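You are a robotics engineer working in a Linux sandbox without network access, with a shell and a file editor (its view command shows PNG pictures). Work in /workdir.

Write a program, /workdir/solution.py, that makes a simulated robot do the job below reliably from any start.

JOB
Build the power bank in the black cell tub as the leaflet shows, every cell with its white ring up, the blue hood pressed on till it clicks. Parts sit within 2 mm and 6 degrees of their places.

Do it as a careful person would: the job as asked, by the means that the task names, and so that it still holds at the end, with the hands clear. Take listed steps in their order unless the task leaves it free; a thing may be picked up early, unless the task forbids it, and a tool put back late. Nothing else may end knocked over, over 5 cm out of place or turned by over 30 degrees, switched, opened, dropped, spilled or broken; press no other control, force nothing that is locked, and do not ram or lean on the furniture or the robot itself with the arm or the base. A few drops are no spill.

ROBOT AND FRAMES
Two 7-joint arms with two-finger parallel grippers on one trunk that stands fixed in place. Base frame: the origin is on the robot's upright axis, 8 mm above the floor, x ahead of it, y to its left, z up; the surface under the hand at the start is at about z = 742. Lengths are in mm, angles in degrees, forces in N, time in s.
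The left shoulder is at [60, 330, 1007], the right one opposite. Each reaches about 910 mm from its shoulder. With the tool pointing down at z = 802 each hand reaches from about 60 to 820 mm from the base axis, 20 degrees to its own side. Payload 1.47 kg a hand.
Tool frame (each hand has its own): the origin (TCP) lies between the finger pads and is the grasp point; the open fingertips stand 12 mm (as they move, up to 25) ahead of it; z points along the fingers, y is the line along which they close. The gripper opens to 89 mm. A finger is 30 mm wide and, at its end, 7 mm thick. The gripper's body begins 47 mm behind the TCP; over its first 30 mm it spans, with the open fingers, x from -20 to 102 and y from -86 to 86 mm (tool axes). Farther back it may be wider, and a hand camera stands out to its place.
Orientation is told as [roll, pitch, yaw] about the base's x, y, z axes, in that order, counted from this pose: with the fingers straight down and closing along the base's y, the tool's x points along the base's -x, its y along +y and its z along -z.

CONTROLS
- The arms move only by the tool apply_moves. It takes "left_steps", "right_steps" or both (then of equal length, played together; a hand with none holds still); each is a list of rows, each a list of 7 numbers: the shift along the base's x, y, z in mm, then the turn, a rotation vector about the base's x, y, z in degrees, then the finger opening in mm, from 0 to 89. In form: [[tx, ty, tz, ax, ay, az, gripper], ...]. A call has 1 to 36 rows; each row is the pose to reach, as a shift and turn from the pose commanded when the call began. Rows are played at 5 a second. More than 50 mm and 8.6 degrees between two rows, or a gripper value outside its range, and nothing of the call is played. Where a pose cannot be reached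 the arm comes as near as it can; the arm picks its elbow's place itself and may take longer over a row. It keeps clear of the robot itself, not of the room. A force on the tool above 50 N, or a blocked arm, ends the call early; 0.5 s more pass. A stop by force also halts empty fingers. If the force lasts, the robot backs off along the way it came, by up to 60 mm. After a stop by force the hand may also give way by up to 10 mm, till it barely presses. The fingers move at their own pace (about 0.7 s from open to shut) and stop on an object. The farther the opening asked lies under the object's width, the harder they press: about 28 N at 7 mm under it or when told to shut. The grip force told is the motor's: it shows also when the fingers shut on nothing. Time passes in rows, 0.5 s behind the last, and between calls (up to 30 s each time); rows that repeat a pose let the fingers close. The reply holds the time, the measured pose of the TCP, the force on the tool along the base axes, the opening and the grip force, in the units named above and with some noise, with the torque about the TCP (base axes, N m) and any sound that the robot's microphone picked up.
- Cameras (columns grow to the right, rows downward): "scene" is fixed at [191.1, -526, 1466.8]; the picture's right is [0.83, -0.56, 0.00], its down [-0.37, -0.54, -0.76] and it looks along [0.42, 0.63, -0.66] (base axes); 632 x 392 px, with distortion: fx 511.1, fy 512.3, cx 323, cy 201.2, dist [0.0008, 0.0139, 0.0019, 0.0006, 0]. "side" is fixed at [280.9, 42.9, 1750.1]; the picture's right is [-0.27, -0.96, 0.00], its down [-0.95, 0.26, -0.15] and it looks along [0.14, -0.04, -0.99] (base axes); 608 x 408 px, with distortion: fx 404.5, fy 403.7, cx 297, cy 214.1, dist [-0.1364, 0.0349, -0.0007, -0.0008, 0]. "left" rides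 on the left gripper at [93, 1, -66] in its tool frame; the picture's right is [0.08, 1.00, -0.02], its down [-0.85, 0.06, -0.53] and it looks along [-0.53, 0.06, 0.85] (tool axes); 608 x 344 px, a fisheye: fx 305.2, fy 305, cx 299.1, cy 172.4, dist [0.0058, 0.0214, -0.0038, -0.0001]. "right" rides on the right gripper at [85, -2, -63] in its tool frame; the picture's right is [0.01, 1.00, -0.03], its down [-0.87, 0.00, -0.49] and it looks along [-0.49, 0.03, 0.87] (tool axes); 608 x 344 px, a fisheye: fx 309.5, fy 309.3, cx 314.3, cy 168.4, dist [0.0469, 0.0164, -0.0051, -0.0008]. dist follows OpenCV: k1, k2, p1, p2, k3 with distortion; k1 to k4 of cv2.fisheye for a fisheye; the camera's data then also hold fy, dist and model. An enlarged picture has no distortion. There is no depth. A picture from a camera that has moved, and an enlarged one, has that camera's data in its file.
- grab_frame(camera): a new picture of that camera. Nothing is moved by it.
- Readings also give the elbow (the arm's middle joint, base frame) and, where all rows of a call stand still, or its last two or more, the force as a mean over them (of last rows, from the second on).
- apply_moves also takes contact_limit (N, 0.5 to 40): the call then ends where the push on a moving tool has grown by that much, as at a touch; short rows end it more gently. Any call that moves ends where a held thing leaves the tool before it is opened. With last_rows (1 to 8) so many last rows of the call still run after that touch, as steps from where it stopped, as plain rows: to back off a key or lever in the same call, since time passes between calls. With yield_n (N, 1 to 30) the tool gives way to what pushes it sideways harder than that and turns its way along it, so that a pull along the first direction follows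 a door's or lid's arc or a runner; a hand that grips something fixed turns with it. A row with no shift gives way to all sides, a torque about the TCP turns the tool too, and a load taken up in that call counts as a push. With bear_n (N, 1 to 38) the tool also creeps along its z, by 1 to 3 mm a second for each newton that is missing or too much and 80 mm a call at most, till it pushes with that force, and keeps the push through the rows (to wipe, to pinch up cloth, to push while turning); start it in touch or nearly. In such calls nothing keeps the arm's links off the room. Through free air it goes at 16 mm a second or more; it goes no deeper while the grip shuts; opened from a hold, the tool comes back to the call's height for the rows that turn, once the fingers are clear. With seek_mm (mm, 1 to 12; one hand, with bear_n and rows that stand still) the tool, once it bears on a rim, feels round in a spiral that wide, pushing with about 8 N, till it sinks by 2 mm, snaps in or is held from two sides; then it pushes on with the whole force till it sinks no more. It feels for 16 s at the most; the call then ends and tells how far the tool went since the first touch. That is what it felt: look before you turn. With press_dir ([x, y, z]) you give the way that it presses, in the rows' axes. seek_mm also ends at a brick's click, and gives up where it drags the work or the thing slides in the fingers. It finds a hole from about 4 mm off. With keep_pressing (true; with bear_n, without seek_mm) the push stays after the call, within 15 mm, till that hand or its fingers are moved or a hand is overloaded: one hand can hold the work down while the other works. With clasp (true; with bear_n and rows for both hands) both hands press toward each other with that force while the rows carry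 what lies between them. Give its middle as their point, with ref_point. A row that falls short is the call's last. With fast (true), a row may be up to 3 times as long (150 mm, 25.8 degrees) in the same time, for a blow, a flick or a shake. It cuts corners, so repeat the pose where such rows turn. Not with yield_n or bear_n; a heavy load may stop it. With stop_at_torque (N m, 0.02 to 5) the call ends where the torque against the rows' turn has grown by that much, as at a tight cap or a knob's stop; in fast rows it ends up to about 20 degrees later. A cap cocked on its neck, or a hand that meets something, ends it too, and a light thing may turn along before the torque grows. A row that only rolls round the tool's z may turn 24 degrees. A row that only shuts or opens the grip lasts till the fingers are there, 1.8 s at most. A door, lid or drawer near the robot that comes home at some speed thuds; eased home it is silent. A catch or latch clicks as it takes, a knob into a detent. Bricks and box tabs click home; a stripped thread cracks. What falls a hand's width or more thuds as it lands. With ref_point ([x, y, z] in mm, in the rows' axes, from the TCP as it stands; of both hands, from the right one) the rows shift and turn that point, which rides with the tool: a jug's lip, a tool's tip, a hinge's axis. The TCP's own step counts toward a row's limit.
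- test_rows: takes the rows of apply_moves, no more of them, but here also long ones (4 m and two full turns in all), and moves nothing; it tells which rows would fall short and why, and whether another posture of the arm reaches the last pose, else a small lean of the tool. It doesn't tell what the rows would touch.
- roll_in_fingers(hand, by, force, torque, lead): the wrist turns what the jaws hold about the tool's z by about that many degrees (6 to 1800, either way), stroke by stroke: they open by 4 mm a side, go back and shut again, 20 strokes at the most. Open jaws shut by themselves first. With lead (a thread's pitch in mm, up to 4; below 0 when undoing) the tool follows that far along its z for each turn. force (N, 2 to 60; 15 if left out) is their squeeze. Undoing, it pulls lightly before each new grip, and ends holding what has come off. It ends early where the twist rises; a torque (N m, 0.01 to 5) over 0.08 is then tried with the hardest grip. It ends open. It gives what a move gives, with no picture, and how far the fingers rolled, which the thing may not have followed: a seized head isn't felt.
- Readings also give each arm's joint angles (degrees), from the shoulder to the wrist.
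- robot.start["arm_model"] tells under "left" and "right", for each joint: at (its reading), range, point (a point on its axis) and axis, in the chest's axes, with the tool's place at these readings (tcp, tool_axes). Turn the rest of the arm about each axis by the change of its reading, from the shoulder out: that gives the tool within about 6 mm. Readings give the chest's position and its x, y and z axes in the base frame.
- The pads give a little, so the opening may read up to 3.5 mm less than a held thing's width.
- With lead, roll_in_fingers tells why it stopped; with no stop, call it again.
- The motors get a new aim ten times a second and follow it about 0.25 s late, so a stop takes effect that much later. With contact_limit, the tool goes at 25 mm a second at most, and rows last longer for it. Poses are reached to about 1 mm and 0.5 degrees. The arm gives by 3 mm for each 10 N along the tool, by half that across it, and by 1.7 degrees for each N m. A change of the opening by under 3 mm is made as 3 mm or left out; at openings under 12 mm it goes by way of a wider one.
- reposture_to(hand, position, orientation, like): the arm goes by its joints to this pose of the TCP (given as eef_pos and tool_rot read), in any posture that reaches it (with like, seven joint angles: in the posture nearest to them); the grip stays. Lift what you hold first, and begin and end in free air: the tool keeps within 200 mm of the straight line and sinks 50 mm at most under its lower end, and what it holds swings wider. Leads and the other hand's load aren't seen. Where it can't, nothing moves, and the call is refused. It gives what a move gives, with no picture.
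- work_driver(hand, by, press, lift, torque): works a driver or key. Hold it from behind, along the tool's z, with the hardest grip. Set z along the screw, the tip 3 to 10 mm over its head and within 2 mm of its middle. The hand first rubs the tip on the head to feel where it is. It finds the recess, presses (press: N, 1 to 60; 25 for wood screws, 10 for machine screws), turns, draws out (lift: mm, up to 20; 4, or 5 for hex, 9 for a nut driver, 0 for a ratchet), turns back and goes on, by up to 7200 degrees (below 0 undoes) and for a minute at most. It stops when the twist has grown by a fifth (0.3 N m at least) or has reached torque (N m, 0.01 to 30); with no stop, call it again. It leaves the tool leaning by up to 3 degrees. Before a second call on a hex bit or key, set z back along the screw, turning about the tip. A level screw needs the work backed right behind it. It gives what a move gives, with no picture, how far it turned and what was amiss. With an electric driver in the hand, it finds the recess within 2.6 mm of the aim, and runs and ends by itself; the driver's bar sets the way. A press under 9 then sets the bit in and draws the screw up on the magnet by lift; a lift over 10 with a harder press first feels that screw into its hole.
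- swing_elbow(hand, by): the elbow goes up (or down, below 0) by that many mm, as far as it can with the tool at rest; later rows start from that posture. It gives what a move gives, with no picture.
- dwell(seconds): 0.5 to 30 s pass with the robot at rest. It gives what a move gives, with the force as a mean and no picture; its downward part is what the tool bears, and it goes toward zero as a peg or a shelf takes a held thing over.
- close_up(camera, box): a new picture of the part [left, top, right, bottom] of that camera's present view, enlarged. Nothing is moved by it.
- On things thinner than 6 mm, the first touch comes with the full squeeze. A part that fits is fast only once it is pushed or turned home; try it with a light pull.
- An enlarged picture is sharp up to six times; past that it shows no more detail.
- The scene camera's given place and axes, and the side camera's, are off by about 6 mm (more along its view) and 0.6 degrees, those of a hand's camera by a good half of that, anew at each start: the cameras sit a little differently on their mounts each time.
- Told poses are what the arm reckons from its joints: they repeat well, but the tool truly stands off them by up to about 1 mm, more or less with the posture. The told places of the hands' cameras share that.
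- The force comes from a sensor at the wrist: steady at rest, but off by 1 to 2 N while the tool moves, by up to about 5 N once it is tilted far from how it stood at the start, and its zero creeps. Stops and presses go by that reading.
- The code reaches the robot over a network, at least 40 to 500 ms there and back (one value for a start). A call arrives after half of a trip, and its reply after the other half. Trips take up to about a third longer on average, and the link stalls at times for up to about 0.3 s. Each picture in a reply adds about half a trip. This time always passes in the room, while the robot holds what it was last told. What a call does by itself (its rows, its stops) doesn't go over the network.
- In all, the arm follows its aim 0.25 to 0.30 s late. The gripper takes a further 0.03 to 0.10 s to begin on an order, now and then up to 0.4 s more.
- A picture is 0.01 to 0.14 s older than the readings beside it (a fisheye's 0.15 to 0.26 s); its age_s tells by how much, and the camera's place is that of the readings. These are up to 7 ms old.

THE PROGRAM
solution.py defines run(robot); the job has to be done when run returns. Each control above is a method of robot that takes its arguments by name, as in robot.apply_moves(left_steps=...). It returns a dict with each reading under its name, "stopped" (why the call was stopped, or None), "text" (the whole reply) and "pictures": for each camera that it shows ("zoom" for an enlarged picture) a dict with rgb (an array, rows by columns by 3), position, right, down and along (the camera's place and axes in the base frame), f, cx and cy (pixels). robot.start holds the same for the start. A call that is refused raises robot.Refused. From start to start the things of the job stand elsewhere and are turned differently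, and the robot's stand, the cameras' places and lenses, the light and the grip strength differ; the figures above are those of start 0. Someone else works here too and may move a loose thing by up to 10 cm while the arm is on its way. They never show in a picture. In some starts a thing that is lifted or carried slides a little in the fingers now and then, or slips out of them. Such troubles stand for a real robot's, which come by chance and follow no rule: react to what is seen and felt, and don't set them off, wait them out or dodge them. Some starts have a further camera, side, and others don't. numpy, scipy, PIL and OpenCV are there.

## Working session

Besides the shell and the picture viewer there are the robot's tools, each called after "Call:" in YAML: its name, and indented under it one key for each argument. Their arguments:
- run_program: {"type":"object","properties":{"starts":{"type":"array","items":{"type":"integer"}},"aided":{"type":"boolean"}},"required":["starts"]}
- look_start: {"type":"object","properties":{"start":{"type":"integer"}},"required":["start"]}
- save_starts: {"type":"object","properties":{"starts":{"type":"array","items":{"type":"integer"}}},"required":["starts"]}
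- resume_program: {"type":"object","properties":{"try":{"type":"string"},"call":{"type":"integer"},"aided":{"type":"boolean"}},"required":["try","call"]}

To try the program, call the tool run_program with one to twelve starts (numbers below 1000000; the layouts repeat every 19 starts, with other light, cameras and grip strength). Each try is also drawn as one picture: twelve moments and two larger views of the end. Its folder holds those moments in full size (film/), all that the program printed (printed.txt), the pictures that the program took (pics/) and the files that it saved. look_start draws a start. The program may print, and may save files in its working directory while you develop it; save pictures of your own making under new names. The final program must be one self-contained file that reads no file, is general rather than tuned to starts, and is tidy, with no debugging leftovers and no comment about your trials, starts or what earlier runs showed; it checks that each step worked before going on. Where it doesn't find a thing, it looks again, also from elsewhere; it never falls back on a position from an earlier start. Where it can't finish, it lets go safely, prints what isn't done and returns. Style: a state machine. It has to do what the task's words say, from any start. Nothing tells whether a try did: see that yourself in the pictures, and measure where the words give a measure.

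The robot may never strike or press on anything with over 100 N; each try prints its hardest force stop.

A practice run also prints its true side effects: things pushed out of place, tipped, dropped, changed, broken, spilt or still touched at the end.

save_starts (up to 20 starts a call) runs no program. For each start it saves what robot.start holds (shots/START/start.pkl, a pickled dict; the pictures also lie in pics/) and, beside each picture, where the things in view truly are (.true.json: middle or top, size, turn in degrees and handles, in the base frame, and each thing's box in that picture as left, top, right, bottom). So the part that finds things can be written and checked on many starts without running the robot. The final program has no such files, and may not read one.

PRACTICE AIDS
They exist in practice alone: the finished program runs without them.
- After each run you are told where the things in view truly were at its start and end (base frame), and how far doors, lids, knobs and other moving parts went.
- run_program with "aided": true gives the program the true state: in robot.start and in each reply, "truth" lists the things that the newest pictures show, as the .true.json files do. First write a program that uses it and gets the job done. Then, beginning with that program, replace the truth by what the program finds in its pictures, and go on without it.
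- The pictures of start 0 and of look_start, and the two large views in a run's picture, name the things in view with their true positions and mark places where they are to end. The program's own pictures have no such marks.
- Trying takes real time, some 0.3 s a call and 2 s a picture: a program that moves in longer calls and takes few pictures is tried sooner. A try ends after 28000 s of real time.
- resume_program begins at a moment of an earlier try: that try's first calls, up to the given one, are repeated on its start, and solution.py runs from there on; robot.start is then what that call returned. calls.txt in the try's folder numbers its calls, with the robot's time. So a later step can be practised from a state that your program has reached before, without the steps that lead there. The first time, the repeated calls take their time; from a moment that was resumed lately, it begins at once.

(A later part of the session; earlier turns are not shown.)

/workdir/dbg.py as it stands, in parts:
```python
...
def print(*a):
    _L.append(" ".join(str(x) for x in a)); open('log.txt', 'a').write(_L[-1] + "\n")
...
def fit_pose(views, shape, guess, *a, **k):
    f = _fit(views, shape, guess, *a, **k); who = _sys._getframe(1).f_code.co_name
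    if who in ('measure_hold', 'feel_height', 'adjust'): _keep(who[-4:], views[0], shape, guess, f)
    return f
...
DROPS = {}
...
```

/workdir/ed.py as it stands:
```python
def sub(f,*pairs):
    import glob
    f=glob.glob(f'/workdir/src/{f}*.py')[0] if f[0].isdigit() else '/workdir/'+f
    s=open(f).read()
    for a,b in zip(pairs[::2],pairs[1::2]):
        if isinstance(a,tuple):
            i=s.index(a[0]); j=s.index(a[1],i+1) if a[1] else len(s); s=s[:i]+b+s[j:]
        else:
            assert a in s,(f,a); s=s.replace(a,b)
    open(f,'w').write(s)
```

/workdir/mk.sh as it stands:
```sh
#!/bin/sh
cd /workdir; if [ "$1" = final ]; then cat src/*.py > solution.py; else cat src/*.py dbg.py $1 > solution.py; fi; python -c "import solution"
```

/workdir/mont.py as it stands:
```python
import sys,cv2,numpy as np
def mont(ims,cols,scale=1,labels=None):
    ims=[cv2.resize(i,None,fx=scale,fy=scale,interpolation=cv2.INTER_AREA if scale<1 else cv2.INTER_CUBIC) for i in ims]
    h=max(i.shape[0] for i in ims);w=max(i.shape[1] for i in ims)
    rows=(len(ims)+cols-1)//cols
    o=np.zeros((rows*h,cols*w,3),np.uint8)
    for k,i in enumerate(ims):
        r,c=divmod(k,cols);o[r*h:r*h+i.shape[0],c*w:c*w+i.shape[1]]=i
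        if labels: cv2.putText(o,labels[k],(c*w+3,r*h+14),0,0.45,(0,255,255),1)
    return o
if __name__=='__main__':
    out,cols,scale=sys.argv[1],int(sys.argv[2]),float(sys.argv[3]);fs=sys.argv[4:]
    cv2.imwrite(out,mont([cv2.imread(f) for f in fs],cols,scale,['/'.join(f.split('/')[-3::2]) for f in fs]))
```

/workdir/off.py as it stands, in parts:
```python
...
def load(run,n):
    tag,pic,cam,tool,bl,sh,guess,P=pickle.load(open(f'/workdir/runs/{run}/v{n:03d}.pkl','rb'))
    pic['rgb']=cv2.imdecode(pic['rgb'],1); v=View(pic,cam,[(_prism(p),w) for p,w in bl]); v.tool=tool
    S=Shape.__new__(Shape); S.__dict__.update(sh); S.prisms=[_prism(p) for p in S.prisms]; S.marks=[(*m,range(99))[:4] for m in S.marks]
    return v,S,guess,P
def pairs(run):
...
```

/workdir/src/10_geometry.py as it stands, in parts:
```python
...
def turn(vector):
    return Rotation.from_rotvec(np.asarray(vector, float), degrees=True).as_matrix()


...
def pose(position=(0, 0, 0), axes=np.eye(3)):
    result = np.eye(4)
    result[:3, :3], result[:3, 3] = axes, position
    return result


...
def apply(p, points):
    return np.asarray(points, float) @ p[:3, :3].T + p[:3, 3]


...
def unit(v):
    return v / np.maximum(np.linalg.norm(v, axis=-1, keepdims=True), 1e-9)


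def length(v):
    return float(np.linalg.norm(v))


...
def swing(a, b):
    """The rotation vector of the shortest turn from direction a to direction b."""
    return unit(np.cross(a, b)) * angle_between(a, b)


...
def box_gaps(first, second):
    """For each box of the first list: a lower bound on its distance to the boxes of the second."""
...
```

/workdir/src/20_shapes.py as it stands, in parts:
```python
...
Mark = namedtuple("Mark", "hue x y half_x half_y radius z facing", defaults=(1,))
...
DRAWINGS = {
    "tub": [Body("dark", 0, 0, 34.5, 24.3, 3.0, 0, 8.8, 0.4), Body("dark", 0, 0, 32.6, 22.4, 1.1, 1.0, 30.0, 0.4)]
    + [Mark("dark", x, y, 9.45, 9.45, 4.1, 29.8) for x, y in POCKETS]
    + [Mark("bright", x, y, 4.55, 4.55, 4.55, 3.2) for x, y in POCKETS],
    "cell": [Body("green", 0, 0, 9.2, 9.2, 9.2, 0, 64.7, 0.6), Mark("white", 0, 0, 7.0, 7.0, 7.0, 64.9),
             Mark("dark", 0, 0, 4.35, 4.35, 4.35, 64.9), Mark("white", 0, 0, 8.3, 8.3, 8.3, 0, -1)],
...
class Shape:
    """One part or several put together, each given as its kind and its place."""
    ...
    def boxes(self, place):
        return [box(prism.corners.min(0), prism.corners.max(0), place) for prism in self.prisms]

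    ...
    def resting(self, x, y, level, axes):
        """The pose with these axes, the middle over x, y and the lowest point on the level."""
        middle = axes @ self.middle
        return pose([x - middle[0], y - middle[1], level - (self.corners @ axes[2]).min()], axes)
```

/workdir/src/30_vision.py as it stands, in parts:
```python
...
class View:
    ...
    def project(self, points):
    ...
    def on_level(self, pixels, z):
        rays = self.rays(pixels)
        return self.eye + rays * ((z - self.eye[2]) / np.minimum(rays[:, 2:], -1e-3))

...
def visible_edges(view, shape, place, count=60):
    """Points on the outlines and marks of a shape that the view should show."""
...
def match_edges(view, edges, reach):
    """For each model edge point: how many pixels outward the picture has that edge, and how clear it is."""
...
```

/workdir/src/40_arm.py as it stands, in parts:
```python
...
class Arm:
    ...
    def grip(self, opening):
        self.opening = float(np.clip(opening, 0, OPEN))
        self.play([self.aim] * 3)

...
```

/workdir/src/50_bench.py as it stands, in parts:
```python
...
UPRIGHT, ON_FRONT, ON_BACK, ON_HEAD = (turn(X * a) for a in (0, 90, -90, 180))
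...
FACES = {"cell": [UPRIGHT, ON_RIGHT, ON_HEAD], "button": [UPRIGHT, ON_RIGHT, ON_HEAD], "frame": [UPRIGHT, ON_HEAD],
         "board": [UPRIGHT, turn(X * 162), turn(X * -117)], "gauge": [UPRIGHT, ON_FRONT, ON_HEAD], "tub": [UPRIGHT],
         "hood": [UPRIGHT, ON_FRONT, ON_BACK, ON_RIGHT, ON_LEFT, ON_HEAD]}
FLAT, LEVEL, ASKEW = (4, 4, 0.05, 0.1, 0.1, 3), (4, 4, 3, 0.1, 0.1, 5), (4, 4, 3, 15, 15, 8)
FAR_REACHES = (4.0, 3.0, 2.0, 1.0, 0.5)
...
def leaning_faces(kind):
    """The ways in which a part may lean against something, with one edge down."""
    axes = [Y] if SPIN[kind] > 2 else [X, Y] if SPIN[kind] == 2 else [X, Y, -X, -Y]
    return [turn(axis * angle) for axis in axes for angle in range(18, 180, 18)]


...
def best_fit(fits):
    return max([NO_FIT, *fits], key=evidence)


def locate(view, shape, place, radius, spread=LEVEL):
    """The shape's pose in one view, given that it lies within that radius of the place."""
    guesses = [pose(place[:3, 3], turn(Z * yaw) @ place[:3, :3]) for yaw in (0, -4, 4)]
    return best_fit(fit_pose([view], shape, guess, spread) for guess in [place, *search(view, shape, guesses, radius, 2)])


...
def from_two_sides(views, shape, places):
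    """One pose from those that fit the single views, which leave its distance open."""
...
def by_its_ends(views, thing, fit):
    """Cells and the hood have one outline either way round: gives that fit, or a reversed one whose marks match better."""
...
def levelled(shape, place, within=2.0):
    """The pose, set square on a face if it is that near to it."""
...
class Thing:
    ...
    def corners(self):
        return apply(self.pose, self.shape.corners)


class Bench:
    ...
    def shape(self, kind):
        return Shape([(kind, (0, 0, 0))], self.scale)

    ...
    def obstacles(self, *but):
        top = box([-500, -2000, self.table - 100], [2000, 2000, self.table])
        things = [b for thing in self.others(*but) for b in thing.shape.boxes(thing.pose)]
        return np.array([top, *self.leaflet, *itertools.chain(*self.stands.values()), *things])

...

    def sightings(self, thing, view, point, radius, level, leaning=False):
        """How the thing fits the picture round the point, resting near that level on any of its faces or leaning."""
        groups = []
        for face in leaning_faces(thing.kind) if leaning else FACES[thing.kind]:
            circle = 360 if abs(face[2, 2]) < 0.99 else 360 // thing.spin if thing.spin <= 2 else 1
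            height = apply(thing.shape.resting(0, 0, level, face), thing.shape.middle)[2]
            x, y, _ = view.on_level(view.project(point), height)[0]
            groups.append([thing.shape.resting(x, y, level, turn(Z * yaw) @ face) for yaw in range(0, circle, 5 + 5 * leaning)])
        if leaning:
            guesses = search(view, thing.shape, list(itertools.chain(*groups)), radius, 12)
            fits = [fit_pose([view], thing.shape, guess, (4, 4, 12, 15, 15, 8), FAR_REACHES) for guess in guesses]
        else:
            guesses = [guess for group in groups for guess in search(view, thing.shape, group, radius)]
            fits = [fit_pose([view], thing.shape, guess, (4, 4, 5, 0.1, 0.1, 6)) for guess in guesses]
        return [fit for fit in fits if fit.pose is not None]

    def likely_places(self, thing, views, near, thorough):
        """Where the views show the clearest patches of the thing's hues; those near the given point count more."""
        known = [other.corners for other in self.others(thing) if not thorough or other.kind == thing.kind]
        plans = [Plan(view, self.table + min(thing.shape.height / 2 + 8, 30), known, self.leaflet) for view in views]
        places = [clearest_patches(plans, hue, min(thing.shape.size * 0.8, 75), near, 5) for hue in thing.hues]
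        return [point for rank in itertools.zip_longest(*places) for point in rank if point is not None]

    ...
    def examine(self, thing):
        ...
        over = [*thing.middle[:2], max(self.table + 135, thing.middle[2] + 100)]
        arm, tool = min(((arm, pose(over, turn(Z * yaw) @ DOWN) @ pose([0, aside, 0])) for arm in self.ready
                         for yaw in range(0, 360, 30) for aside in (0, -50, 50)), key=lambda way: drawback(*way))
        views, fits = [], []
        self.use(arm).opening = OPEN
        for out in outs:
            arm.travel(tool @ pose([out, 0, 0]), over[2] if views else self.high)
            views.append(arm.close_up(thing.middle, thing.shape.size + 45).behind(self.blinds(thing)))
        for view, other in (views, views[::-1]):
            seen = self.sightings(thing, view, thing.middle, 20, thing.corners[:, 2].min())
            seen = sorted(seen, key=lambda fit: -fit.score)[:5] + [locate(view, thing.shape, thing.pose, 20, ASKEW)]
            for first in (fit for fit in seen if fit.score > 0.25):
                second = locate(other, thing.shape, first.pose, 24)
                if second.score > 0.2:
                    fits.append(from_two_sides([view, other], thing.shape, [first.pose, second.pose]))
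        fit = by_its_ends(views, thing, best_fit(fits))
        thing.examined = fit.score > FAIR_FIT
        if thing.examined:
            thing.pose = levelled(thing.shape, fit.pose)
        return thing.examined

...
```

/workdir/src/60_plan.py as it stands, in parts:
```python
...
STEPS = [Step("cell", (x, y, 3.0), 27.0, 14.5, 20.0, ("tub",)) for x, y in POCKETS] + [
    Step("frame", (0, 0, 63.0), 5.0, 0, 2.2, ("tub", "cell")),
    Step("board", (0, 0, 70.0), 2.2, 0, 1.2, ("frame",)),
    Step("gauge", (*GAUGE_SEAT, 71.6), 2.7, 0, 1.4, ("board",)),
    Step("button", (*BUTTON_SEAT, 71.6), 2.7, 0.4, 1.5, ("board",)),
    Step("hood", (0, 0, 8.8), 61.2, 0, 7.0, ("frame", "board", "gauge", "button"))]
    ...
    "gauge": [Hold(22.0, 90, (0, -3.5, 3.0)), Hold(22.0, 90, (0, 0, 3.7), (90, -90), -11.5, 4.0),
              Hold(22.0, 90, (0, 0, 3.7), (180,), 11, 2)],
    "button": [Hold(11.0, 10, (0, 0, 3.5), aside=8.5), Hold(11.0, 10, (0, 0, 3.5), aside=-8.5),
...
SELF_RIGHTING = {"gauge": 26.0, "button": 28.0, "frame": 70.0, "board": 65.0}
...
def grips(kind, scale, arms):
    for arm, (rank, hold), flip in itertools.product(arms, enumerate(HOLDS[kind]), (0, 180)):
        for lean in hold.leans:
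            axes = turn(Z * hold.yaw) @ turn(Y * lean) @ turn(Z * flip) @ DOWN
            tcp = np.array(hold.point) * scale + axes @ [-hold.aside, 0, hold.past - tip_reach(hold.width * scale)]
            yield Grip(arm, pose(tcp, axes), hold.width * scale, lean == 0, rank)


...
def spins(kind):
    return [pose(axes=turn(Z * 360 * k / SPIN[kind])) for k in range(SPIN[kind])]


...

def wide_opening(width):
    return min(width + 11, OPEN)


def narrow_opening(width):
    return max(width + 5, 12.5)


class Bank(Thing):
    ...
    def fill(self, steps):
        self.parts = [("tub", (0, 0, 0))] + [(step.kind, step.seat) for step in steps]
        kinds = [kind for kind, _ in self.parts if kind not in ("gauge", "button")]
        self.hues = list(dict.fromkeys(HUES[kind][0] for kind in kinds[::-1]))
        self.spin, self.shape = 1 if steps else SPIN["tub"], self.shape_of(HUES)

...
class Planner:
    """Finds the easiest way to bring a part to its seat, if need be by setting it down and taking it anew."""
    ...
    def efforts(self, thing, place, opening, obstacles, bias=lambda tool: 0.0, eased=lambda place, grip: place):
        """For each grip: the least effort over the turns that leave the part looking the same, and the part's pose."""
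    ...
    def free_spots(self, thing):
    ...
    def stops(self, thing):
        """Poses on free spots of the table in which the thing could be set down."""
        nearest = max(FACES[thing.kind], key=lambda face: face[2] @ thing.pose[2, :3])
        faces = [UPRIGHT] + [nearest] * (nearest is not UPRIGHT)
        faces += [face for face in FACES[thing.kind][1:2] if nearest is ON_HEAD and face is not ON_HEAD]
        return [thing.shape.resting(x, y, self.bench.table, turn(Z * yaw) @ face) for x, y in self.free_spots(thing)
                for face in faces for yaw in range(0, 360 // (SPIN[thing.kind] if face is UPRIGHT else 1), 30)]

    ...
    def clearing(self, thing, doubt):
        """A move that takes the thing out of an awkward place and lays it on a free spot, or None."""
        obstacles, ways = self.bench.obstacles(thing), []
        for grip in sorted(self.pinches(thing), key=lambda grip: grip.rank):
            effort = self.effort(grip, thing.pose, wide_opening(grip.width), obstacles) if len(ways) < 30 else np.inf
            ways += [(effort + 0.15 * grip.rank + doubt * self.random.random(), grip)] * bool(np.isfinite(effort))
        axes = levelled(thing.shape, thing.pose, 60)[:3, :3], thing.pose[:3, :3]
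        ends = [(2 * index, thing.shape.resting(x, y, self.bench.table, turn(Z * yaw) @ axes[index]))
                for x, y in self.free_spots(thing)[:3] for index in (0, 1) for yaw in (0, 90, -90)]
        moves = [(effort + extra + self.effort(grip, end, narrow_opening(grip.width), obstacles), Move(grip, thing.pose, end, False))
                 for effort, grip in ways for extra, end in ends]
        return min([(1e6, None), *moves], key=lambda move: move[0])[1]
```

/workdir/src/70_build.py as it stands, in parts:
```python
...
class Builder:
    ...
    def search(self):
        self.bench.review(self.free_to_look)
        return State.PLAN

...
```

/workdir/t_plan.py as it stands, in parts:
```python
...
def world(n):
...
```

View /tmp/m.png

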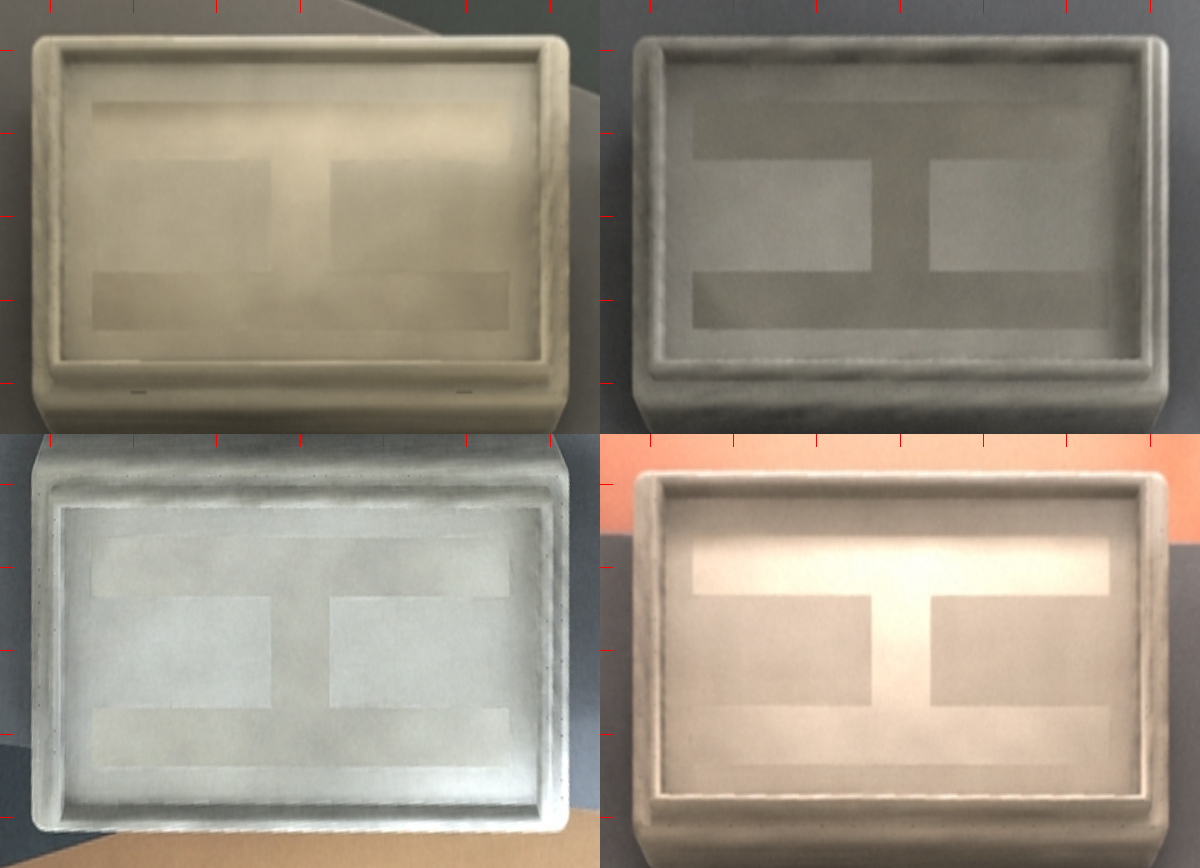

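```bash
cd /workdir && python - <<'E'
from ed import sub
sub('30','''    if hue in ("bright", "dark"):
        return np.log(total) * (4.0 if hue == "bright" else -5.0)
''','''    if hue in ("bright", "dark", "metal"):
        return np.log(total) * {"bright": 4.0, "dark": -5.0, "metal": 14.0}[hue]
''','''    contrast = value[:, :-10] - value[:, 10:]
''','''    contrast = value[:, :-10] - value[:, 10:]
    contrast = np.where((edges.hues == "metal")[:, None], np.abs(contrast), contrast)
''','''        for hue in set(edges.hues):
            if hue not in windows''','''        for hue in set(edges.hues) - {"metal"}:
            if hue not in windows''','''total.max() / (len(edges.points) + 10)''','''total.max() / ((edges.hues != "metal").sum() + 10)''',
'''        if len(edges.points) < 12:
            continue
        total = 0''','''        if (edges.hues != "metal").sum() < 12:
            continue
        total = 0''')
E
cat > b.py <<'E'
from off import *
base=list(DRAWINGS['frame']); H=[Mark('metal',0,y,25,3.5,.1,7.3) for y in (10.2,-10.2)]
for d in sorted(glob.glob('runs/02[3-6]_*')):
    run=d[5:]
    try: pr=pairs(run)
    except Exception: continue
    for st,k,arm,s,a,b in pr:
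        if k=='frame' and st in('APPROACH','CHECK'):
            (v,_,_,P),(w,_,_,Q)=load(run,a),load(run,b); o=[]
            for extra in ([],H):
                DRAWINGS['frame']=base+extra; S=Shape([('frame',(0,0,0))],s)
                pl=[locate(x,S,p,12) for x,p in ((v,P),(w,Q))]
                f=from_two_sides([v,w],S,[p.pose for p in pl])
                if f.pose is None: o.append('none'); continue
                fl=f.pose@pose(S.middle,turn(180*X))@pose(-S.middle)
                g=fit_pose([v,w],S,fl,LEVEL)
                o.append('%.2f/%.2f'%(f.score,g.score)); o.append(f.pose[:3,3].round(2))
                if extra:
                    for dy in (0,-5.2):
                        e=visible_edges(w,S,f.pose@pose([0,dy,0])); gg,c=match_edges(w,e,4); m=e.hues=='metal'
                        o.append('%.2f'%((c>.2)&(abs(gg)<2))[m].mean())
            print(run,st[:3],*o)
E
python b.py
```

```text
025_start12 APP 0.89/0.75 [ 357.68 -101.01  750.73] 0.78/0.75 [ 357.7  -101.02  750.88] 0.67 0.08
025_start12 CHE 0.92/0.76 [533.38 138.13 803.15] 0.88/0.76 [533.37 138.13 803.28] 0.85 0.24
025_start13 APP 0.89/0.78 [ 321.27 -159.96  765.71] 0.84/0.77 [ 321.14 -160.03  766.58] 0.84 0.30
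025_start13 CHE 0.96/0.79 [374.4   46.53 819.15] 0.85/0.80 [374.38  46.5  819.2 ] 0.82 0.28
025_start14 APP 0.82/0.68 [ 410.21 -246.44  765.01] 0.87/0.69 [ 410.2  -246.46  765.32] 0.74 0.11
025_start14 CHE 0.88/0.72 [483.85  -6.12 820.56] 0.80/0.72 [483.84  -6.11 820.66] 0.89 0.06
025_start7 APP 0.93/0.75 [407.09 -93.47 759.77] 0.86/0.75 [407.09 -93.46 759.86] 0.61 0.27
025_start7 CHE 0.99/0.71 [370.19 119.25 813.27] 0.92/0.71 [370.24 119.27 813.58] 0.89 0.19
025_start8 APP 0.78/0.63 [ 387.62 -133.39  753.72] 0.79/0.64 [ 387.67 -133.35  754.03] 0.83 0.22
025_start8 CHE 0.73/0.67 [388.76  34.59 807.27] 0.77/0.66 [388.7   34.66 807.96] 0.91 0.07
025_start9 APP 0.97/0.74 [ 450.98 -236.3   760.74] 0.91/0.75 [ 451.05 -236.3   761.11] 0.69 0.13
025_start9 CHE 0.94/0.70 [ 333.5  -244.36  813.29] 0.87/0.70 [ 333.54 -244.4   813.66] 0.75 0.28
026_start16 APP 0.91/0.73 [ 326.08 -284.95  763.67] 0.87/0.73 [ 326.08 -284.95  763.71] 0.84 0.30
026_start16 CHE 0.97/0.72 [ 546.85 -179.36  818.37] 0.93/0.72 [ 546.83 -179.32  818.34] 0.93 0.26
026_start17 APP 0.84/0.70 [ 365.2  -148.61  758.23] 0.87/0.68 [ 365.15 -148.61  758.05] 0.87 0.23
026_start17 APP 0.44/0.39 [ 568.5  -119.62  783.23] 0.44/0.45 [ 568.5  -119.62  783.23] nan nan
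026_start18 APP 0.91/0.72 [ 400.97 -197.35  749.37] 0.89/0.72 [ 400.97 -197.34  749.41] 0.85 0.22
026_start18 APP 0.90/0.70 [ 412.67 -162.77  749.03] 0.86/0.70 [ 412.67 -162.77  749.11] 0.66 0.26
026_start18 CHE 0.95/0.73 [651.88 130.08 800.95] 0.94/0.73 [651.88 130.07 800.99] 0.95 0.35/workdir/b.py:21: RuntimeWarning: Mean of empty slice.
  o.append('%.2f'%((c>.2)&(abs(gg)<2))[m].mean())
numpy/_core/_methods.py:144: RuntimeWarning: invalid value encountered in scalar divide
  ret = ret.dtype.type(ret / rcount)
```

```bash
cd /workdir && python - <<'E'
from ed import sub
sub('30','''    if hue in ("bright", "dark", "metal"):
        return np.log(total) * {"bright": 4.0, "dark": -5.0, "metal": 14.0}[hue]
''','''    if hue in ("bright", "dark"):
        return np.log(total) * (4.0 if hue == "bright" else -5.0)
''','''    contrast = np.where((edges.hues == "metal")[:, None], np.abs(contrast), contrast)
''','','''set(edges.hues) - {"metal"}''','set(edges.hues)','''((edges.hues != "metal").sum() + 10)''','(len(edges.points) + 10)',
'''(edges.hues != "metal").sum() < 12''','len(edges.points) < 12')
sub('50',('    def sightings(','    def likely_places'),'''    def sightings(self, thing, view, point, radius, level, leaning=False):
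        """How the thing fits the picture round the point, resting near that level on any of its faces or leaning."""
        guesses = []
        for face in leaning_faces(thing.kind) if leaning else FACES[thing.kind]:
            circle = 360 if abs(face[2, 2]) < 0.99 else 360 // thing.spin if thing.spin <= 2 else 1
            height = apply(thing.shape.resting(0, 0, level, face), thing.shape.middle)[2]
            x, y, _ = view.on_level(view.project(point), height)[0]
            group = [thing.shape.resting(x, y, level, turn(Z * yaw) @ face) for yaw in range(0, circle, 10 if leaning else 5)]
            guesses += search(view, thing.shape, group, radius, 2 if leaning else 3)
        freedom = ((4, 4, 12, 15, 15, 8), FAR_REACHES) if leaning else ((4, 4, 5, 0.1, 0.1, 6),)
        fits = [fit_pose([view], thing.shape, guess, *freedom) for guess in guesses]
        return [fit for fit in fits if fit.pose is not None]

''',('''        for view, other in (views, views[::-1]):
            seen = self''','''        fit = by_its_ends(views, thing, best_fit'''),'''        for leaning in (False, True):
            for view, other in (views, views[::-1]):
                seen = self.sightings(thing, view, thing.middle, 20, max(thing.corners[:, 2].min(), self.table), leaning)
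                seen = sorted(seen, key=evidence)[-5:] + [locate(view, thing.shape, thing.pose, 20, ASKEW)]
                for first in (fit for fit in seen if fit.score > 0.25):
                    second = locate(other, thing.shape, first.pose, 24, ASKEW if leaning else LEVEL)
                    if second.score > 0.2:
                        fits.append(from_two_sides([view, other], thing.shape, [first.pose, second.pose]))
            if best_fit(fits).score > 0.75 and np.abs(best_fit(fits).pose[2, :3]).max() > 0.94:
                break
''')
E
grep -n "exa\|^EXAMINE" runs/026_start17/log.txt | head -20; python t_plan.py 0 5 9 14
```

```text
173:EXAMINE cell left t=369 cpu=20 [11. -4. 20.]
174:   v48 exa 0.84 247
175:   v49 exa 0.84 247
202:EXAMINE cell left t=420 cpu=35 [36. 22. 10.]
203:   v53 exa 0.86 307
204:   v54 exa 0.86 307
250:EXAMINE cell right t=508 cpu=53 [ 38.  22. -12.]
251:   v65 exa 0.84 321
252:   v66 exa 0.84 321
279:EXAMINE cell right t=561 cpu=69 [ -7.  40. -17.]
280:   v70 exa 0.95 326
281:   v71 exa 0.95 326
330:EXAMINE frame right t=630 cpu=73 [30. 24. -3.]
331:   v81 exa 0.80 596
332:   v82 exa 0.80 596
368:EXAMINE frame left t=697 cpu=85 [ 3.  9. 19.]
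369:   v97 exa 0.00 0
370:   v98 exa 0.00 0
392:EXAMINE frame right t=746 cpu=96 [16. -4. 15.]
393:   v116 exa 0.45 97
0 ce:0 ce:0 ce:0 ce:0 ce:0 ce:0 fr:0 bo:0,0,P310,20 ga:0,0,10,PPPPPPL bu:0,0,P220,320 80s
5 ce:0 ce:0 ce:0 ce:0 ce:0 ce:0 fr:0 bo:0,0,310,20 ga:0,0,P10,PPPPPPL bu:0,0,P20,320 75s
9 ce:0 ce:0 ce:0 ce:0 ce:0 ce:0 fr:0 bo:0,P0,PPPPPPL,20 ga:0,P0,P10,PPPPPPL bu:0,P0,P20,P320 101s
14 ce:0 ce:0 ce:0 ce:0 ce:0 ce:0 fr:0 bo:0,0,PPPPPPL,P20 ga:0,P0,PP10,PPPPPPL bu:0,0,P20,320 88s
```

```bash
cd /workdir && cat > b.py <<'E'
from t_plan import *
for n,kind,face,si in ((0,'gauge',ON_HEAD,8),(9,'board',FACES['board'][2],7)):
    b,bank=world(n); b.things=[t for t in b.things if t.kind not in('cell','frame')]; bank.fill(STEPS[:si]); pl=Planner(b)
    th=[t for t in b.things if t.kind==kind][0]
    sp=pl.free_spots(th); print(np.array(sp))
    th.pose=th.shape.resting(*sp[0],b.table,face); ob=b.obstacles(th)
    print([ (g.arm.name[0],g.rank) for g in pl.grips[kind]])
    print('take',pl.efforts(th,th.pose,wide_opening,ob)[0])
    def eased(place, grip):
        lean = swing((place @ grip.tool)[:3, 2], -Z)
        if length(lean) < 70 or place[2, 2] < -0.3: return place
        axes = turn(unit(lean) * SELF_RIGHTING[kind]) @ place[:3, :3]
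        return th.shape.resting(*apply(place, th.shape.middle)[:2], b.table, axes)
    st=pl.stops(th)
    for z in sorted(set(round(s[2,2],1) for s in st)):
        ss=[s for s in st if round(s[2,2],1)==z]
        print(z,'set',np.min([pl.efforts(th,s,narrow_opening,ob,eased=eased)[0] for s in ss],0),'\n   retake',np.min([pl.efforts(th,s,wide_opening,ob)[0] for s in ss],0))
        for g in pl.grips[kind][:len(pl.grips[kind])//2]:
            t=eased(ss[0],g)@g.tool
            if t[2,2]<-.3: print('    ',g.rank,t[2,2].round(2),box_gaps(g.arm.boxes(t,narrow_opening(g.width)),ob[:1]).round(1))
E
python b.py
```

```text
[[ 615.  -45.]
 [ 525.  120.]
 [ 555.    0.]
 [ 540.  -90.]
 [ 495.   45.]
 [ 495. -150.]]
[('l', 0), ('l', 0), ('l', 1), ('l', 1), ('l', 1), ('l', 1), ('l', 2), ('l', 2), ('r', 0), ('r', 0), ('r', 1), ('r', 1), ('r', 1), ('r', 1), ('r', 2), ('r', 2)]
take [ inf  inf  inf  inf  inf  inf 1.58 1.58  inf  inf  inf  inf  inf  inf 1.51 1.51]
-1.0 set [ inf  inf  inf  inf  inf  inf 1.38 1.38  inf  inf  inf  inf  inf  inf 1.38 1.38] 
   retake [ inf  inf  inf  inf  inf  inf 1.38 1.38  inf  inf  inf  inf  inf  inf 1.38 1.38]
     2 -1.0 [  2.    2.   20.   20.   47.   73.9 103.9 176.9  72.9 106.9]
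     2 -1.0 [  2.    2.   20.   20.   47.   73.9 103.9 176.9  72.9 106.9]
0.0 set [ inf  inf 1.29 1.29 1.29 1.29  inf  inf  inf  inf 1.29 1.29 1.29 1.29  inf  inf] 
   retake [ inf  inf 1.29 1.29 1.29 1.29  inf  inf  inf  inf 1.29 1.29 1.29 1.29  inf  inf]
     0 -0.44 [-10.3 -10.3  -2.5  -2.5   6.7  14.9  11.9  34.9 -68.9 -38.7]
     0 -0.44 [-10.3 -10.3  -2.5  -2.5   6.7  14.9  11.9  34.9  97.8  76.1]
     1 -1.0 [  1.7   1.7  19.7  19.7  46.7  73.6 103.6 176.6  72.6 106.6]
     1 -1.0 [  1.7   1.7  19.7  19.7  46.7  73.6 103.6 176.6  72.6 106.6]
     2 -0.44 [-17.6 -17.6  -9.7  -9.7  -0.5   7.7   4.6  27.7  90.5  68.9]
     2 -0.44 [  2.2   2.2  10.1  10.1  19.2  27.4  24.4  47.4 -56.3 -26.1]
1.0 set [0.89 0.89 1.63  inf  inf 1.63  inf  inf 0.89 0.89 1.7   inf  inf 1.7   inf  inf] 
   retake [0.9  0.9   inf  inf  inf  inf  inf  inf 0.89 0.89  inf  inf  inf  inf  inf  inf]
     0 -1.0 [  3.2   3.2  21.2  21.2  48.2  75.1 105.1 178.1  74.1 108.1]
     0 -1.0 [  3.2   3.2  21.2  21.2  48.2  75.1 105.1 178.1  74.1 108.1]
     1 -0.44 [  0.9   0.9   8.8   8.8  17.9  26.1  23.1  46.1 109.   87.3]
     1 -0.44 [-19.8 -19.8 -11.9 -11.9  -2.7   5.5   2.4  25.4 -78.3 -48.1]
     1 -0.44 [-19.8 -19.8 -11.9 -11.9  -2.7   5.5   2.4  25.4 -78.3 -48.1]
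     1 -0.44 [  0.9   0.9   8.8   8.8  17.9  26.1  23.1  46.1 109.   87.3]
[[ 450.  -30.]
 [ 405. -105.]
 [ 615.  -75.]
 [ 600. -150.]
 [ 375. -180.]]
[('l', 0), ('l', 0), ('l', 1), ('l', 1), ('l', 2), ('l', 2), ('l', 3), ('l', 3), ('r', 0), ('r', 0), ('r', 1), ('r', 1), ('r', 2), ('r', 2), ('r', 3), ('r', 3)]
take [ inf  inf  inf  inf 0.96 1.02  inf  inf  inf  inf  inf  inf 0.8  0.64  inf  inf]
-0.5 set [ inf  inf  inf  inf 0.61 0.68  inf  inf  inf  inf  inf  inf 0.67 0.64  inf  inf] 
   retake [ inf  inf  inf  inf 0.61 0.68  inf  inf  inf  inf  inf  inf 0.67 0.64  inf  inf]
     2 -0.96 [ 20.9  20.9  38.1  38.1  63.   84.2 107.6 174.5 110.3 131. ]
     2 -0.96 [ 17.4  17.4  34.6  34.6  59.5  80.7 104.1 171.   52.6  90.1]
1.0 set [0.71 0.71 0.53 1.05 1.2  0.68  inf  inf 0.7  0.7  0.56 0.81 0.96 0.71  inf  inf] 
   retake [0.71 0.71  inf  inf  inf  inf  inf  inf 0.71 0.71  inf  inf  inf  inf  inf  inf]
     0 -1.0 [  4.9   4.9  22.9  22.9  49.9  76.9 106.9 179.9  75.9 109.9]
     0 -1.0 [  4.9   4.9  22.9  22.9  49.9  76.9 106.9 179.9  75.9 109.9]
     1 -0.82 [ 19.   19.   33.8  33.8  54.2  71.   85.3 139.3 123.4 127.9]
     1 -0.82 [ 12.2  12.2  26.9  26.9  47.3  64.1  78.4 132.4  10.1  47.7]
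     2 -0.82 [ 12.2  12.2  26.9  26.9  47.3  64.1  78.4 132.4  10.1  47.7]
     2 -0.82 [ 19.   19.   33.8  33.8  54.2  71.   85.3 139.3 123.4 127.9]
```

```bash
cd /workdir && python - <<'E'
from ed import sub
sub('60','(180,), 11, 2)','(180,), -11, 2)','''def wide_opening(''','''def nearest_face(thing):
    """The face on which the thing would come to rest, and its axes then."""
    ups = [(face, thing.pose[:3, :3] @ (face @ spin[:3, :3])[2]) for face in FACES[thing.kind] for spin in spins(thing.kind)]
    face, up = max(ups, key=lambda pair: pair[1][2])
    return face, turn(swing(up, Z)) @ thing.pose[:3, :3]


def wide_opening(''','''nearest = max(FACES[thing.kind], key=lambda face: face[2] @ thing.pose[2, :3])''','nearest = nearest_face(thing)[0]',
'levelled(thing.shape, thing.pose, 60)[:3, :3], thing','nearest_face(thing)[1], thing')
E
cat > t_drop.py <<'E'

def setup(b, rng):
    for n in rng.choice([4, 6, 7, 8, 9, 10], 3, replace=False):
        r = rng.random()
        DROPS[int(n)] = (0, 0, rng.uniform(0, 70)) if r < 0.45 else (rng.uniform(0.1, 1.0), 0, 0) if r < 0.8 else (0.5, rng.choice([-45, 30, 45]), 0)
    print('drops', DROPS)
E
python t_plan.py 9 14; ./mk.sh t_drop.py
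```

```text
9 ce:0 ce:0 ce:0 ce:0 ce:0 ce:0 fr:0 bo:0,P0,P10,20 ga:0,P0,P10,P210 bu:0,P0,P20,P320 76s
14 ce:0 ce:0 ce:0 ce:0 ce:0 ce:0 fr:0 bo:0,0,P310,P20 ga:0,P0,PP10,P210 bu:0,0,P20,320 65s
```

Call:
run_program:
  starts: [9,14,15,16,17,18]
  aided: true

```text
start 9: the program ran to its end; ended at 1454 s after 841 calls; force stops 0; side effects: none; picture: runs/027_start9/film.png
truly, at the start (base frame, mm): black cell tub middle [333.0, -244.0, 768.0], turned -135.0 degrees; green round cell middle [522.0, 32.0, 791.0], turned 163.0 degrees; green round cell middle [535.0, -11.0, 791.0], turned 63.0 degrees; green round cell middle [565.0, 46.0, 791.0], turned 173.0 degrees; green round cell middle [579.0, 3.0, 791.0], turned -139.0 degrees; green round cell middle [608.0, 60.0, 791.0], turned 18.0 degrees; green round cell middle [622.0, 17.0, 791.0], turned 172.0 degrees; white contact frame middle [452.0, -236.0, 765.0], turned -90.0 degrees; power board middle [504.0, -261.0, 774.0], turned -100.0 degrees; charge gauge middle [556.0, -247.0, 772.0], turned -100.0 degrees; orange push button middle [548.0, -295.0, 774.0], turned 47.0 degrees; blue hood middle [514.0, -101.0, 777.0], turned -139.0 degrees; grey board rest middle [499.0, -260.0, 761.0], turned -100.0 degrees; grey cell rack middle [572.0, 24.0, 764.0], turned -72.0 degrees
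truly, at the end (base frame, mm): black cell tub middle [334.0, -243.0, 768.0], turned -134.0 degrees; green round cell middle [328.0, -236.0, 788.0], turned 127.0 degrees; green round cell middle [314.0, -250.0, 788.0], turned 57.0 degrees; green round cell middle [328.0, -264.0, 788.0], turned 121.0 degrees; green round cell middle [341.0, -222.0, 788.0], turned -149.0 degrees; green round cell middle [355.0, -236.0, 788.0], turned -56.0 degrees; green round cell middle [341.0, -250.0, 788.0], turned -37.0 degrees; white contact frame middle [334.0, -243.0, 818.0], turned -134.0 degrees; power board middle [334.0, -243.0, 826.0], turned 45.0 degrees; charge gauge middle [333.0, -255.0, 826.0], turned -135.0 degrees; orange push button middle [350.0, -237.0, 828.0], turned 21.0 degrees; blue hood middle [334.0, -243.0, 797.0], turned 46.0 degrees
Setback: the cell slipped out of the fingers
Setback: the cell slipped out of the fingers
Setback: the cell slipped out of the fingers
Setback: the board slipped out of the fingers
Setback: the hood isn't where it was
Setback: the hood slipped out of the fingers
The power bank is built.

start 14: the program ran to its end; ended at 602 s after 417 calls; force stops 0; side effects: none; picture: runs/027_start14/film.png
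truly, at the start (base frame, mm): black cell tub middle [484.0, -5.0, 774.0], turned 17.0 degrees; green round cell middle [346.0, 128.0, 797.0], turned -152.0 degrees; green round cell middle [342.0, 81.0, 797.0], turned 153.0 degrees; green round cell middle [392.0, 125.0, 797.0], turned -157.0 degrees; green round cell middle [389.0, 78.0, 797.0], turned 119.0 degrees; green round cell middle [439.0, 121.0, 797.0], turned 161.0 degrees; green round cell middle [415.0, 60.0, 797.0], turned 1.0 degrees; white contact frame middle [411.0, -246.0, 770.0], turned -59.0 degrees; power board middle [458.0, -208.0, 778.0], turned 128.0 degrees; charge gauge middle [481.0, -155.0, 776.0], turned -43.0 degrees; orange push button middle [518.0, -190.0, 778.0], turned 15.0 degrees; blue hood middle [325.0, -39.0, 783.0], turned -18.0 degrees; grey board rest middle [459.0, -214.0, 766.0], turned -43.0 degrees; leaflet middle [739.0, -139.0, 889.0], turned -81.0 degrees; grey cell rack middle [391.0, 101.0, 769.0], turned -94.0 degrees
truly, at the end (base frame, mm): black cell tub middle [485.0, -5.0, 774.0], turned 17.0 degrees; green round cell middle [507.0, -9.0, 794.0], turned 163.0 degrees; green round cell middle [488.0, -15.0, 794.0], turned 166.0 degrees; green round cell middle [469.0, -20.0, 794.0], turned 130.0 degrees; green round cell middle [482.0, 4.0, 794.0], turned 51.0 degrees; green round cell middle [501.0, 10.0, 794.0], turned 91.0 degrees; green round cell middle [463.0, -2.0, 794.0], turned -40.0 degrees; white contact frame middle [485.0, -5.0, 825.0], turned -163.0 degrees; power board middle [460.0, -235.0, 776.0], turned 79.0 degrees; charge gauge middle [481.0, -155.0, 776.0], turned -43.0 degrees; orange push button middle [518.0, -190.0, 778.0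], turned 15.0 degrees; blue hood middle [325.0, -39.0, 783.0], turned -18.0 degrees; grey cell rack middle [391.0, 101.0, 769.0], turned -94.0 degrees; grey board rest middle [459.0, -214.0, 766.0], turned -43.0 degrees
e 1419, in run
    state = getattr(self, state.name.lower())()
  File "solution.py", line 1892, in g
    r = f(self)
  File "solution.py", line 1756, in search
    self.bench.review(self.free_to_look)
    ~~~~~~~~~~~~~~~~~^^^^^^^^^^^^^^^^^^^
  File "solution.py", line 1081, in review
    self.find(arms)
    ~~~~~~~~~^^^^^^
  File "solution.py", line 1067, in find
    thing.pose = self.spot(thing, arm, views, near, count + thing.losses >= 2)
                 ~~~~~~~~~^^^^^^^^^^^^^^^^^^^^^^^^^^^^^^^^^^^^^^^^^^^^^^^^^^^^
  File "solution.py", line 1056, in spot
    fits += [fit] * credible(fit)
            ~~~~~~^~~~~~~~~~~~~~~
TypeError: can't multiply sequence by non-int of type 'numpy.bool'

start 15: the program ran to its end; ended at 817 s after 527 calls; force stops 0; side effects: none; picture: runs/027_start15/film.png
truly, at the start (base frame, mm): black cell tub middle [402.0, 38.0, 773.0], turned 87.0 degrees; green round cell middle [493.0, 114.0, 796.0], turned 78.0 degrees; green round cell middle [493.0, 67.0, 796.0], turned 146.0 degrees; green round cell middle [540.0, 114.0, 796.0], turned 115.0 degrees; green round cell middle [539.0, 67.0, 796.0], turned 25.0 degrees; green round cell middle [586.0, 113.0, 796.0], turned 121.0 degrees; green round cell middle [586.0, 67.0, 796.0], turned -85.0 degrees; white contact frame middle [504.0, -75.0, 770.0], turned 109.0 degrees; power board middle [567.0, -70.0, 778.0], turned 110.0 degrees; charge gauge middle [606.0, -28.0, 776.0], turned -70.0 degrees; orange push button middle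 [625.0, -78.0, 779.0], turned -12.0 degrees; blue hood middle [505.0, -228.0, 782.0], turned -109.0 degrees; grey board rest middle [561.0, -72.0, 766.0], turned -70.0 degrees; grey cell rack middle [540.0, 90.0, 769.0], turned -90.0 degrees
truly, at the end (base frame, mm): black cell tub middle [403.0, 37.0, 773.0], turned 87.0 degrees; green round cell middle [393.0, 38.0, 793.0], turned 76.0 degrees; green round cell middle [392.0, 18.0, 793.0], turned 144.0 degrees; green round cell middle [412.0, 17.0, 793.0], turned 118.0 degrees; green round cell middle [394.0, 57.0, 793.0], turned 25.0 degrees; green round cell middle [413.0, 37.0, 793.0], turned 179.0 degrees; green round cell middle [414.0, 56.0, 793.0], turned 8.0 degrees; white contact frame middle [752.0, 34.0, 763.0], turned 93.0 degrees; power board middle [567.0, -70.0, 778.0], turned 111.0 degrees; charge gauge middle [606.0, -28.0, 776.0], turned -69.0 degrees; orange push button middle [625.0, -79.0, 779.0], turned -11.0 degrees; blue hood middle [505.0, -228.0, 782.0], turned -109.0 degrees
Setback: it found no way there; nothing moved
Setback: it found no way there; nothing moved
Setback: it found no way there; nothing moved
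Setback: it found no way there; nothing moved
Setback: it found no way there; nothing moved
Setback: it found no way there; nothing moved
Setback: it found no way there; nothing moved
Setback: it found no way there; nothing moved
Not done: frame, board, gauge, button, hood - it found no way there; nothing moved

start 16: the program ran to its end; ended at 1088 s after 727 calls; force stops 0; side effects: none; picture: runs/027_start16/film.png
truly, at the start (base frame, mm): black cell tub middle [546.0, -180.0, 772.0], turned 66.0 degrees; green round cell middle [352.0, 1.0, 794.0], turned 82.0 degrees; green round cell middle [367.0, -43.0, 794.0], turned -144.0 degrees; green round cell middle [396.0, 15.0, 794.0], turned 157.0 degrees; green round cell middle [411.0, -29.0, 794.0], turned -66.0 degrees; green round cell middle [416.0, 39.0, 794.0], turned 116.0 degrees; green round cell middle [455.0, -14.0, 794.0], turned 61.0 degrees; white contact frame middle [326.0, -285.0, 768.0], turned 86.0 degrees; power board middle [385.0, -289.0, 777.0], turned -94.0 degrees; charge gauge middle [439.0, -268.0, 775.0], turned -94.0 degrees; orange push button middle [435.0, -320.0, 777.0], turned -120.0 degrees; blue hood middle [570.0, -67.0, 781.0], turned -118.0 degrees; grey board rest middle [380.0, -289.0, 764.0], turned -94.0 degrees; grey cell rack middle [404.0, -7.0, 767.0], turned -71.0 degrees; leaflet middle [753.0, -201.0, 886.0], turned -98.0 degrees
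truly, at the end (base frame, mm): black cell tub middle [550.0, -179.0, 771.0], turned 66.0 degrees; green round cell middle [567.0, -165.0, 791.0], turned -2.0 degrees; green round cell middle [549.0, -157.0, 791.0], turned 98.0 degrees; green round cell middle [550.0, -201.0, 791.0], turned 79.0 degrees; green round cell middle [541.0, -175.0, 791.0], turned -148.0 degrees; green round cell middle [559.0, -183.0, 791.0], turned 99.0 degrees; green round cell middle [533.0, -193.0, 791.0], turned 9.0 degrees; white contact frame middle [550.0, -179.0, 822.0], turned 66.0 degrees; power board middle [550.0, -179.0, 831.0], turned 65.0 degrees; charge gauge middle [554.0, -191.0, 830.0], turned -115.0 degrees; orange push button middle [563.0, -168.0, 833.0], turned -144.0 degrees; blue hood middle [550.0, -179.0, 801.0], turned 66.0 degrees; grey board rest middle [380.0, -289.0, 764.0], turned -94.0 degrees
Setback: the cell slipped out of the fingers
Setback: the button slipped out of the fingers
Setback: the hood lies another way round
Setback: the hood slipped out of the fingers
Setback: the hood lies another way round
Setback: the arm fell short
Setback: the arm fell short
Setback: the arm fell short
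The power bank is built.

start 17: the program ran to its end; ended at 128 s after 108 calls; force stops 0; side effects: none; picture: runs/027_start17/film.png
truly, at the start (base frame, mm): black cell tub middle [577.0, -113.0, 765.0], turned 23.0 degrees; green round cell middle [489.0, 100.0, 787.0], turned -52.0 degrees; green round cell middle [487.0, 54.0, 787.0], turned 102.0 degrees; green round cell middle [536.0, 98.0, 787.0], turned -140.0 degrees; green round cell middle [534.0, 52.0, 787.0], turned -180.0 degrees; green round cell middle [582.0, 96.0, 787.0], turned -146.0 degrees; green round cell middle [580.0, 50.0, 787.0], turned 68.0 degrees; white contact frame middle [365.0, -149.0, 761.0], turned -79.0 degrees; power board middle [432.0, -137.0, 769.0], turned -80.0 degrees; charge gauge middle [479.0, -103.0, 767.0], turned -80.0 degrees; orange push button middle [488.0, -156.0, 770.0], turned 68.0 degrees; blue hood middle [659.0, 10.0, 774.0], turned -24.0 degrees; grey board rest middle [427.0, -138.0, 757.0], turned -80.0 degrees; grey cell rack middle [535.0, 75.0, 760.0], turned -92.0 degrees; leaflet middle [854.0, -200.0, 886.0], turned -86.0 degrees
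truly, at the end (base frame, mm): black cell tub middle [577.0, -113.0, 765.0], turned 23.0 degrees; green round cell middle [489.0, 100.0, 787.0], turned -52.0 degrees; green round cell middle [487.0, 54.0, 787.0], turned 102.0 degrees; green round cell middle [536.0, 98.0, 787.0], turned -140.0 degrees; green round cell middle [534.0, 52.0, 787.0], turned -180.0 degrees; green round cell middle [582.0, 96.0, 787.0], turned -146.0 degrees; green round cell middle [580.0, 50.0, 787.0], turned 68.0 degrees; white contact frame middle [365.0, -149.0, 761.0], turned -79.0 degrees; power board middle [432.0, -137.0, 769.0], turned -80.0 degrees; charge gauge middle [479.0, -103.0, 767.0], turned -80.0 degrees; orange push button middle [488.0, -156.0, 770.0], turned 68.0 degrees; blue hood middle [659.0, 10.0, 774.0], turned -24.0 degrees; grey board rest middle [427.0, -138.0, 757.0], turned -80.0 degrees; grey cell rack middle [535.0, 75.0, 760.0], turned -92.0 degrees
ile "solution.py", line 1419, in run
    state = getattr(self, state.name.lower())()
  File "solution.py", line 1892, in g
    r = f(self)
  File "solution.py", line 1563, in survey
    bench.survey()
    ~~~~~~~~~~~~^^
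  File "solution.py", line 1151, in survey
    self.find(self.arms, near)
    ~~~~~~~~~^^^^^^^^^^^^^^^^^
  File "solution.py", line 1067, in find
    thing.pose = self.spot(thing, arm, views, near, count + thing.losses >= 2)
                 ~~~~~~~~~^^^^^^^^^^^^^^^^^^^^^^^^^^^^^^^^^^^^^^^^^^^^^^^^^^^^
  File "solution.py", line 1056, in spot
    fits += [fit] * credible(fit)
            ~~~~~~^~~~~~~~~~~~~~~
TypeError: can't multiply sequence by non-int of type 'numpy.bool'

start 18: the program ran to its end; ended at 1384 s after 891 calls; force stops 0; side effects: none; picture: runs/027_start18/film.png
truly, at the start (base frame, mm): black cell tub middle [651.0, 132.0, 756.0], turned -61.0 degrees; green round cell middle [375.0, 93.0, 778.0], turned -105.0 degrees; green round cell middle [406.0, 60.0, 778.0], turned -55.0 degrees; green round cell middle [408.0, 123.0, 778.0], turned -106.0 degrees; green round cell middle [438.0, 91.0, 778.0], turned -62.0 degrees; green round cell middle [436.0, 130.0, 778.0], turned -134.0 degrees; green round cell middle [470.0, 121.0, 778.0], turned 179.0 degrees; white contact frame middle [401.0, -197.0, 753.0], turned -99.0 degrees; power board middle [455.0, -183.0, 761.0], turned 80.0 degrees; charge gauge middle [511.0, -140.0, 759.0], turned -81.0 degrees; orange push button middle [518.0, -187.0, 762.0], turned -105.0 degrees; blue hood middle [666.0, 13.0, 765.0], turned -115.0 degrees; grey board rest middle [455.0, -172.0, 749.0], turned -81.0 degrees; grey cell rack middle [423.0, 107.0, 751.0], turned -47.0 degrees
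truly, at the end (base frame, mm): black cell tub middle [654.0, 131.0, 756.0], turned -60.0 degrees; green round cell middle [653.0, 152.0, 775.0], turned -55.0 degrees; green round cell middle [662.0, 135.0, 775.0], turned 38.0 degrees; green round cell middle [671.0, 119.0, 775.0], turned -107.0 degrees; green round cell middle [636.0, 143.0, 775.0], turned -29.0 degrees; green round cell middle [645.0, 126.0, 775.0], turned -101.0 degrees; green round cell middle [655.0, 110.0, 775.0], turned -162.0 degrees; white contact frame middle [654.0, 131.0, 805.0], turned -60.0 degrees; power board middle [654.0, 130.0, 813.0], turned 120.0 degrees; charge gauge middle [665.0, 126.0, 812.0], turned 119.0 degrees; orange push button middle [652.0, 146.0, 814.0], turned 32.0 degrees; blue hood middle [654.0, 131.0, 784.0], turned 120.0 degrees
truly, parts that move: light switch rocker turns from -7 (shut) to 7 (open) degrees: 7 at the start, 7 to 7 on the way, 7 at the end
Setback: it found no way there; nothing moved
Setback: it found no way there; nothing moved
Setback: it found no way there; nothing moved
Setback: it found no way there; nothing moved
Setback: the button slipped out of the fingers
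Setback: the arm fell short
Setback: it found no way there; nothing moved
Setback: the hood lies another way round
The power bank is built.
```

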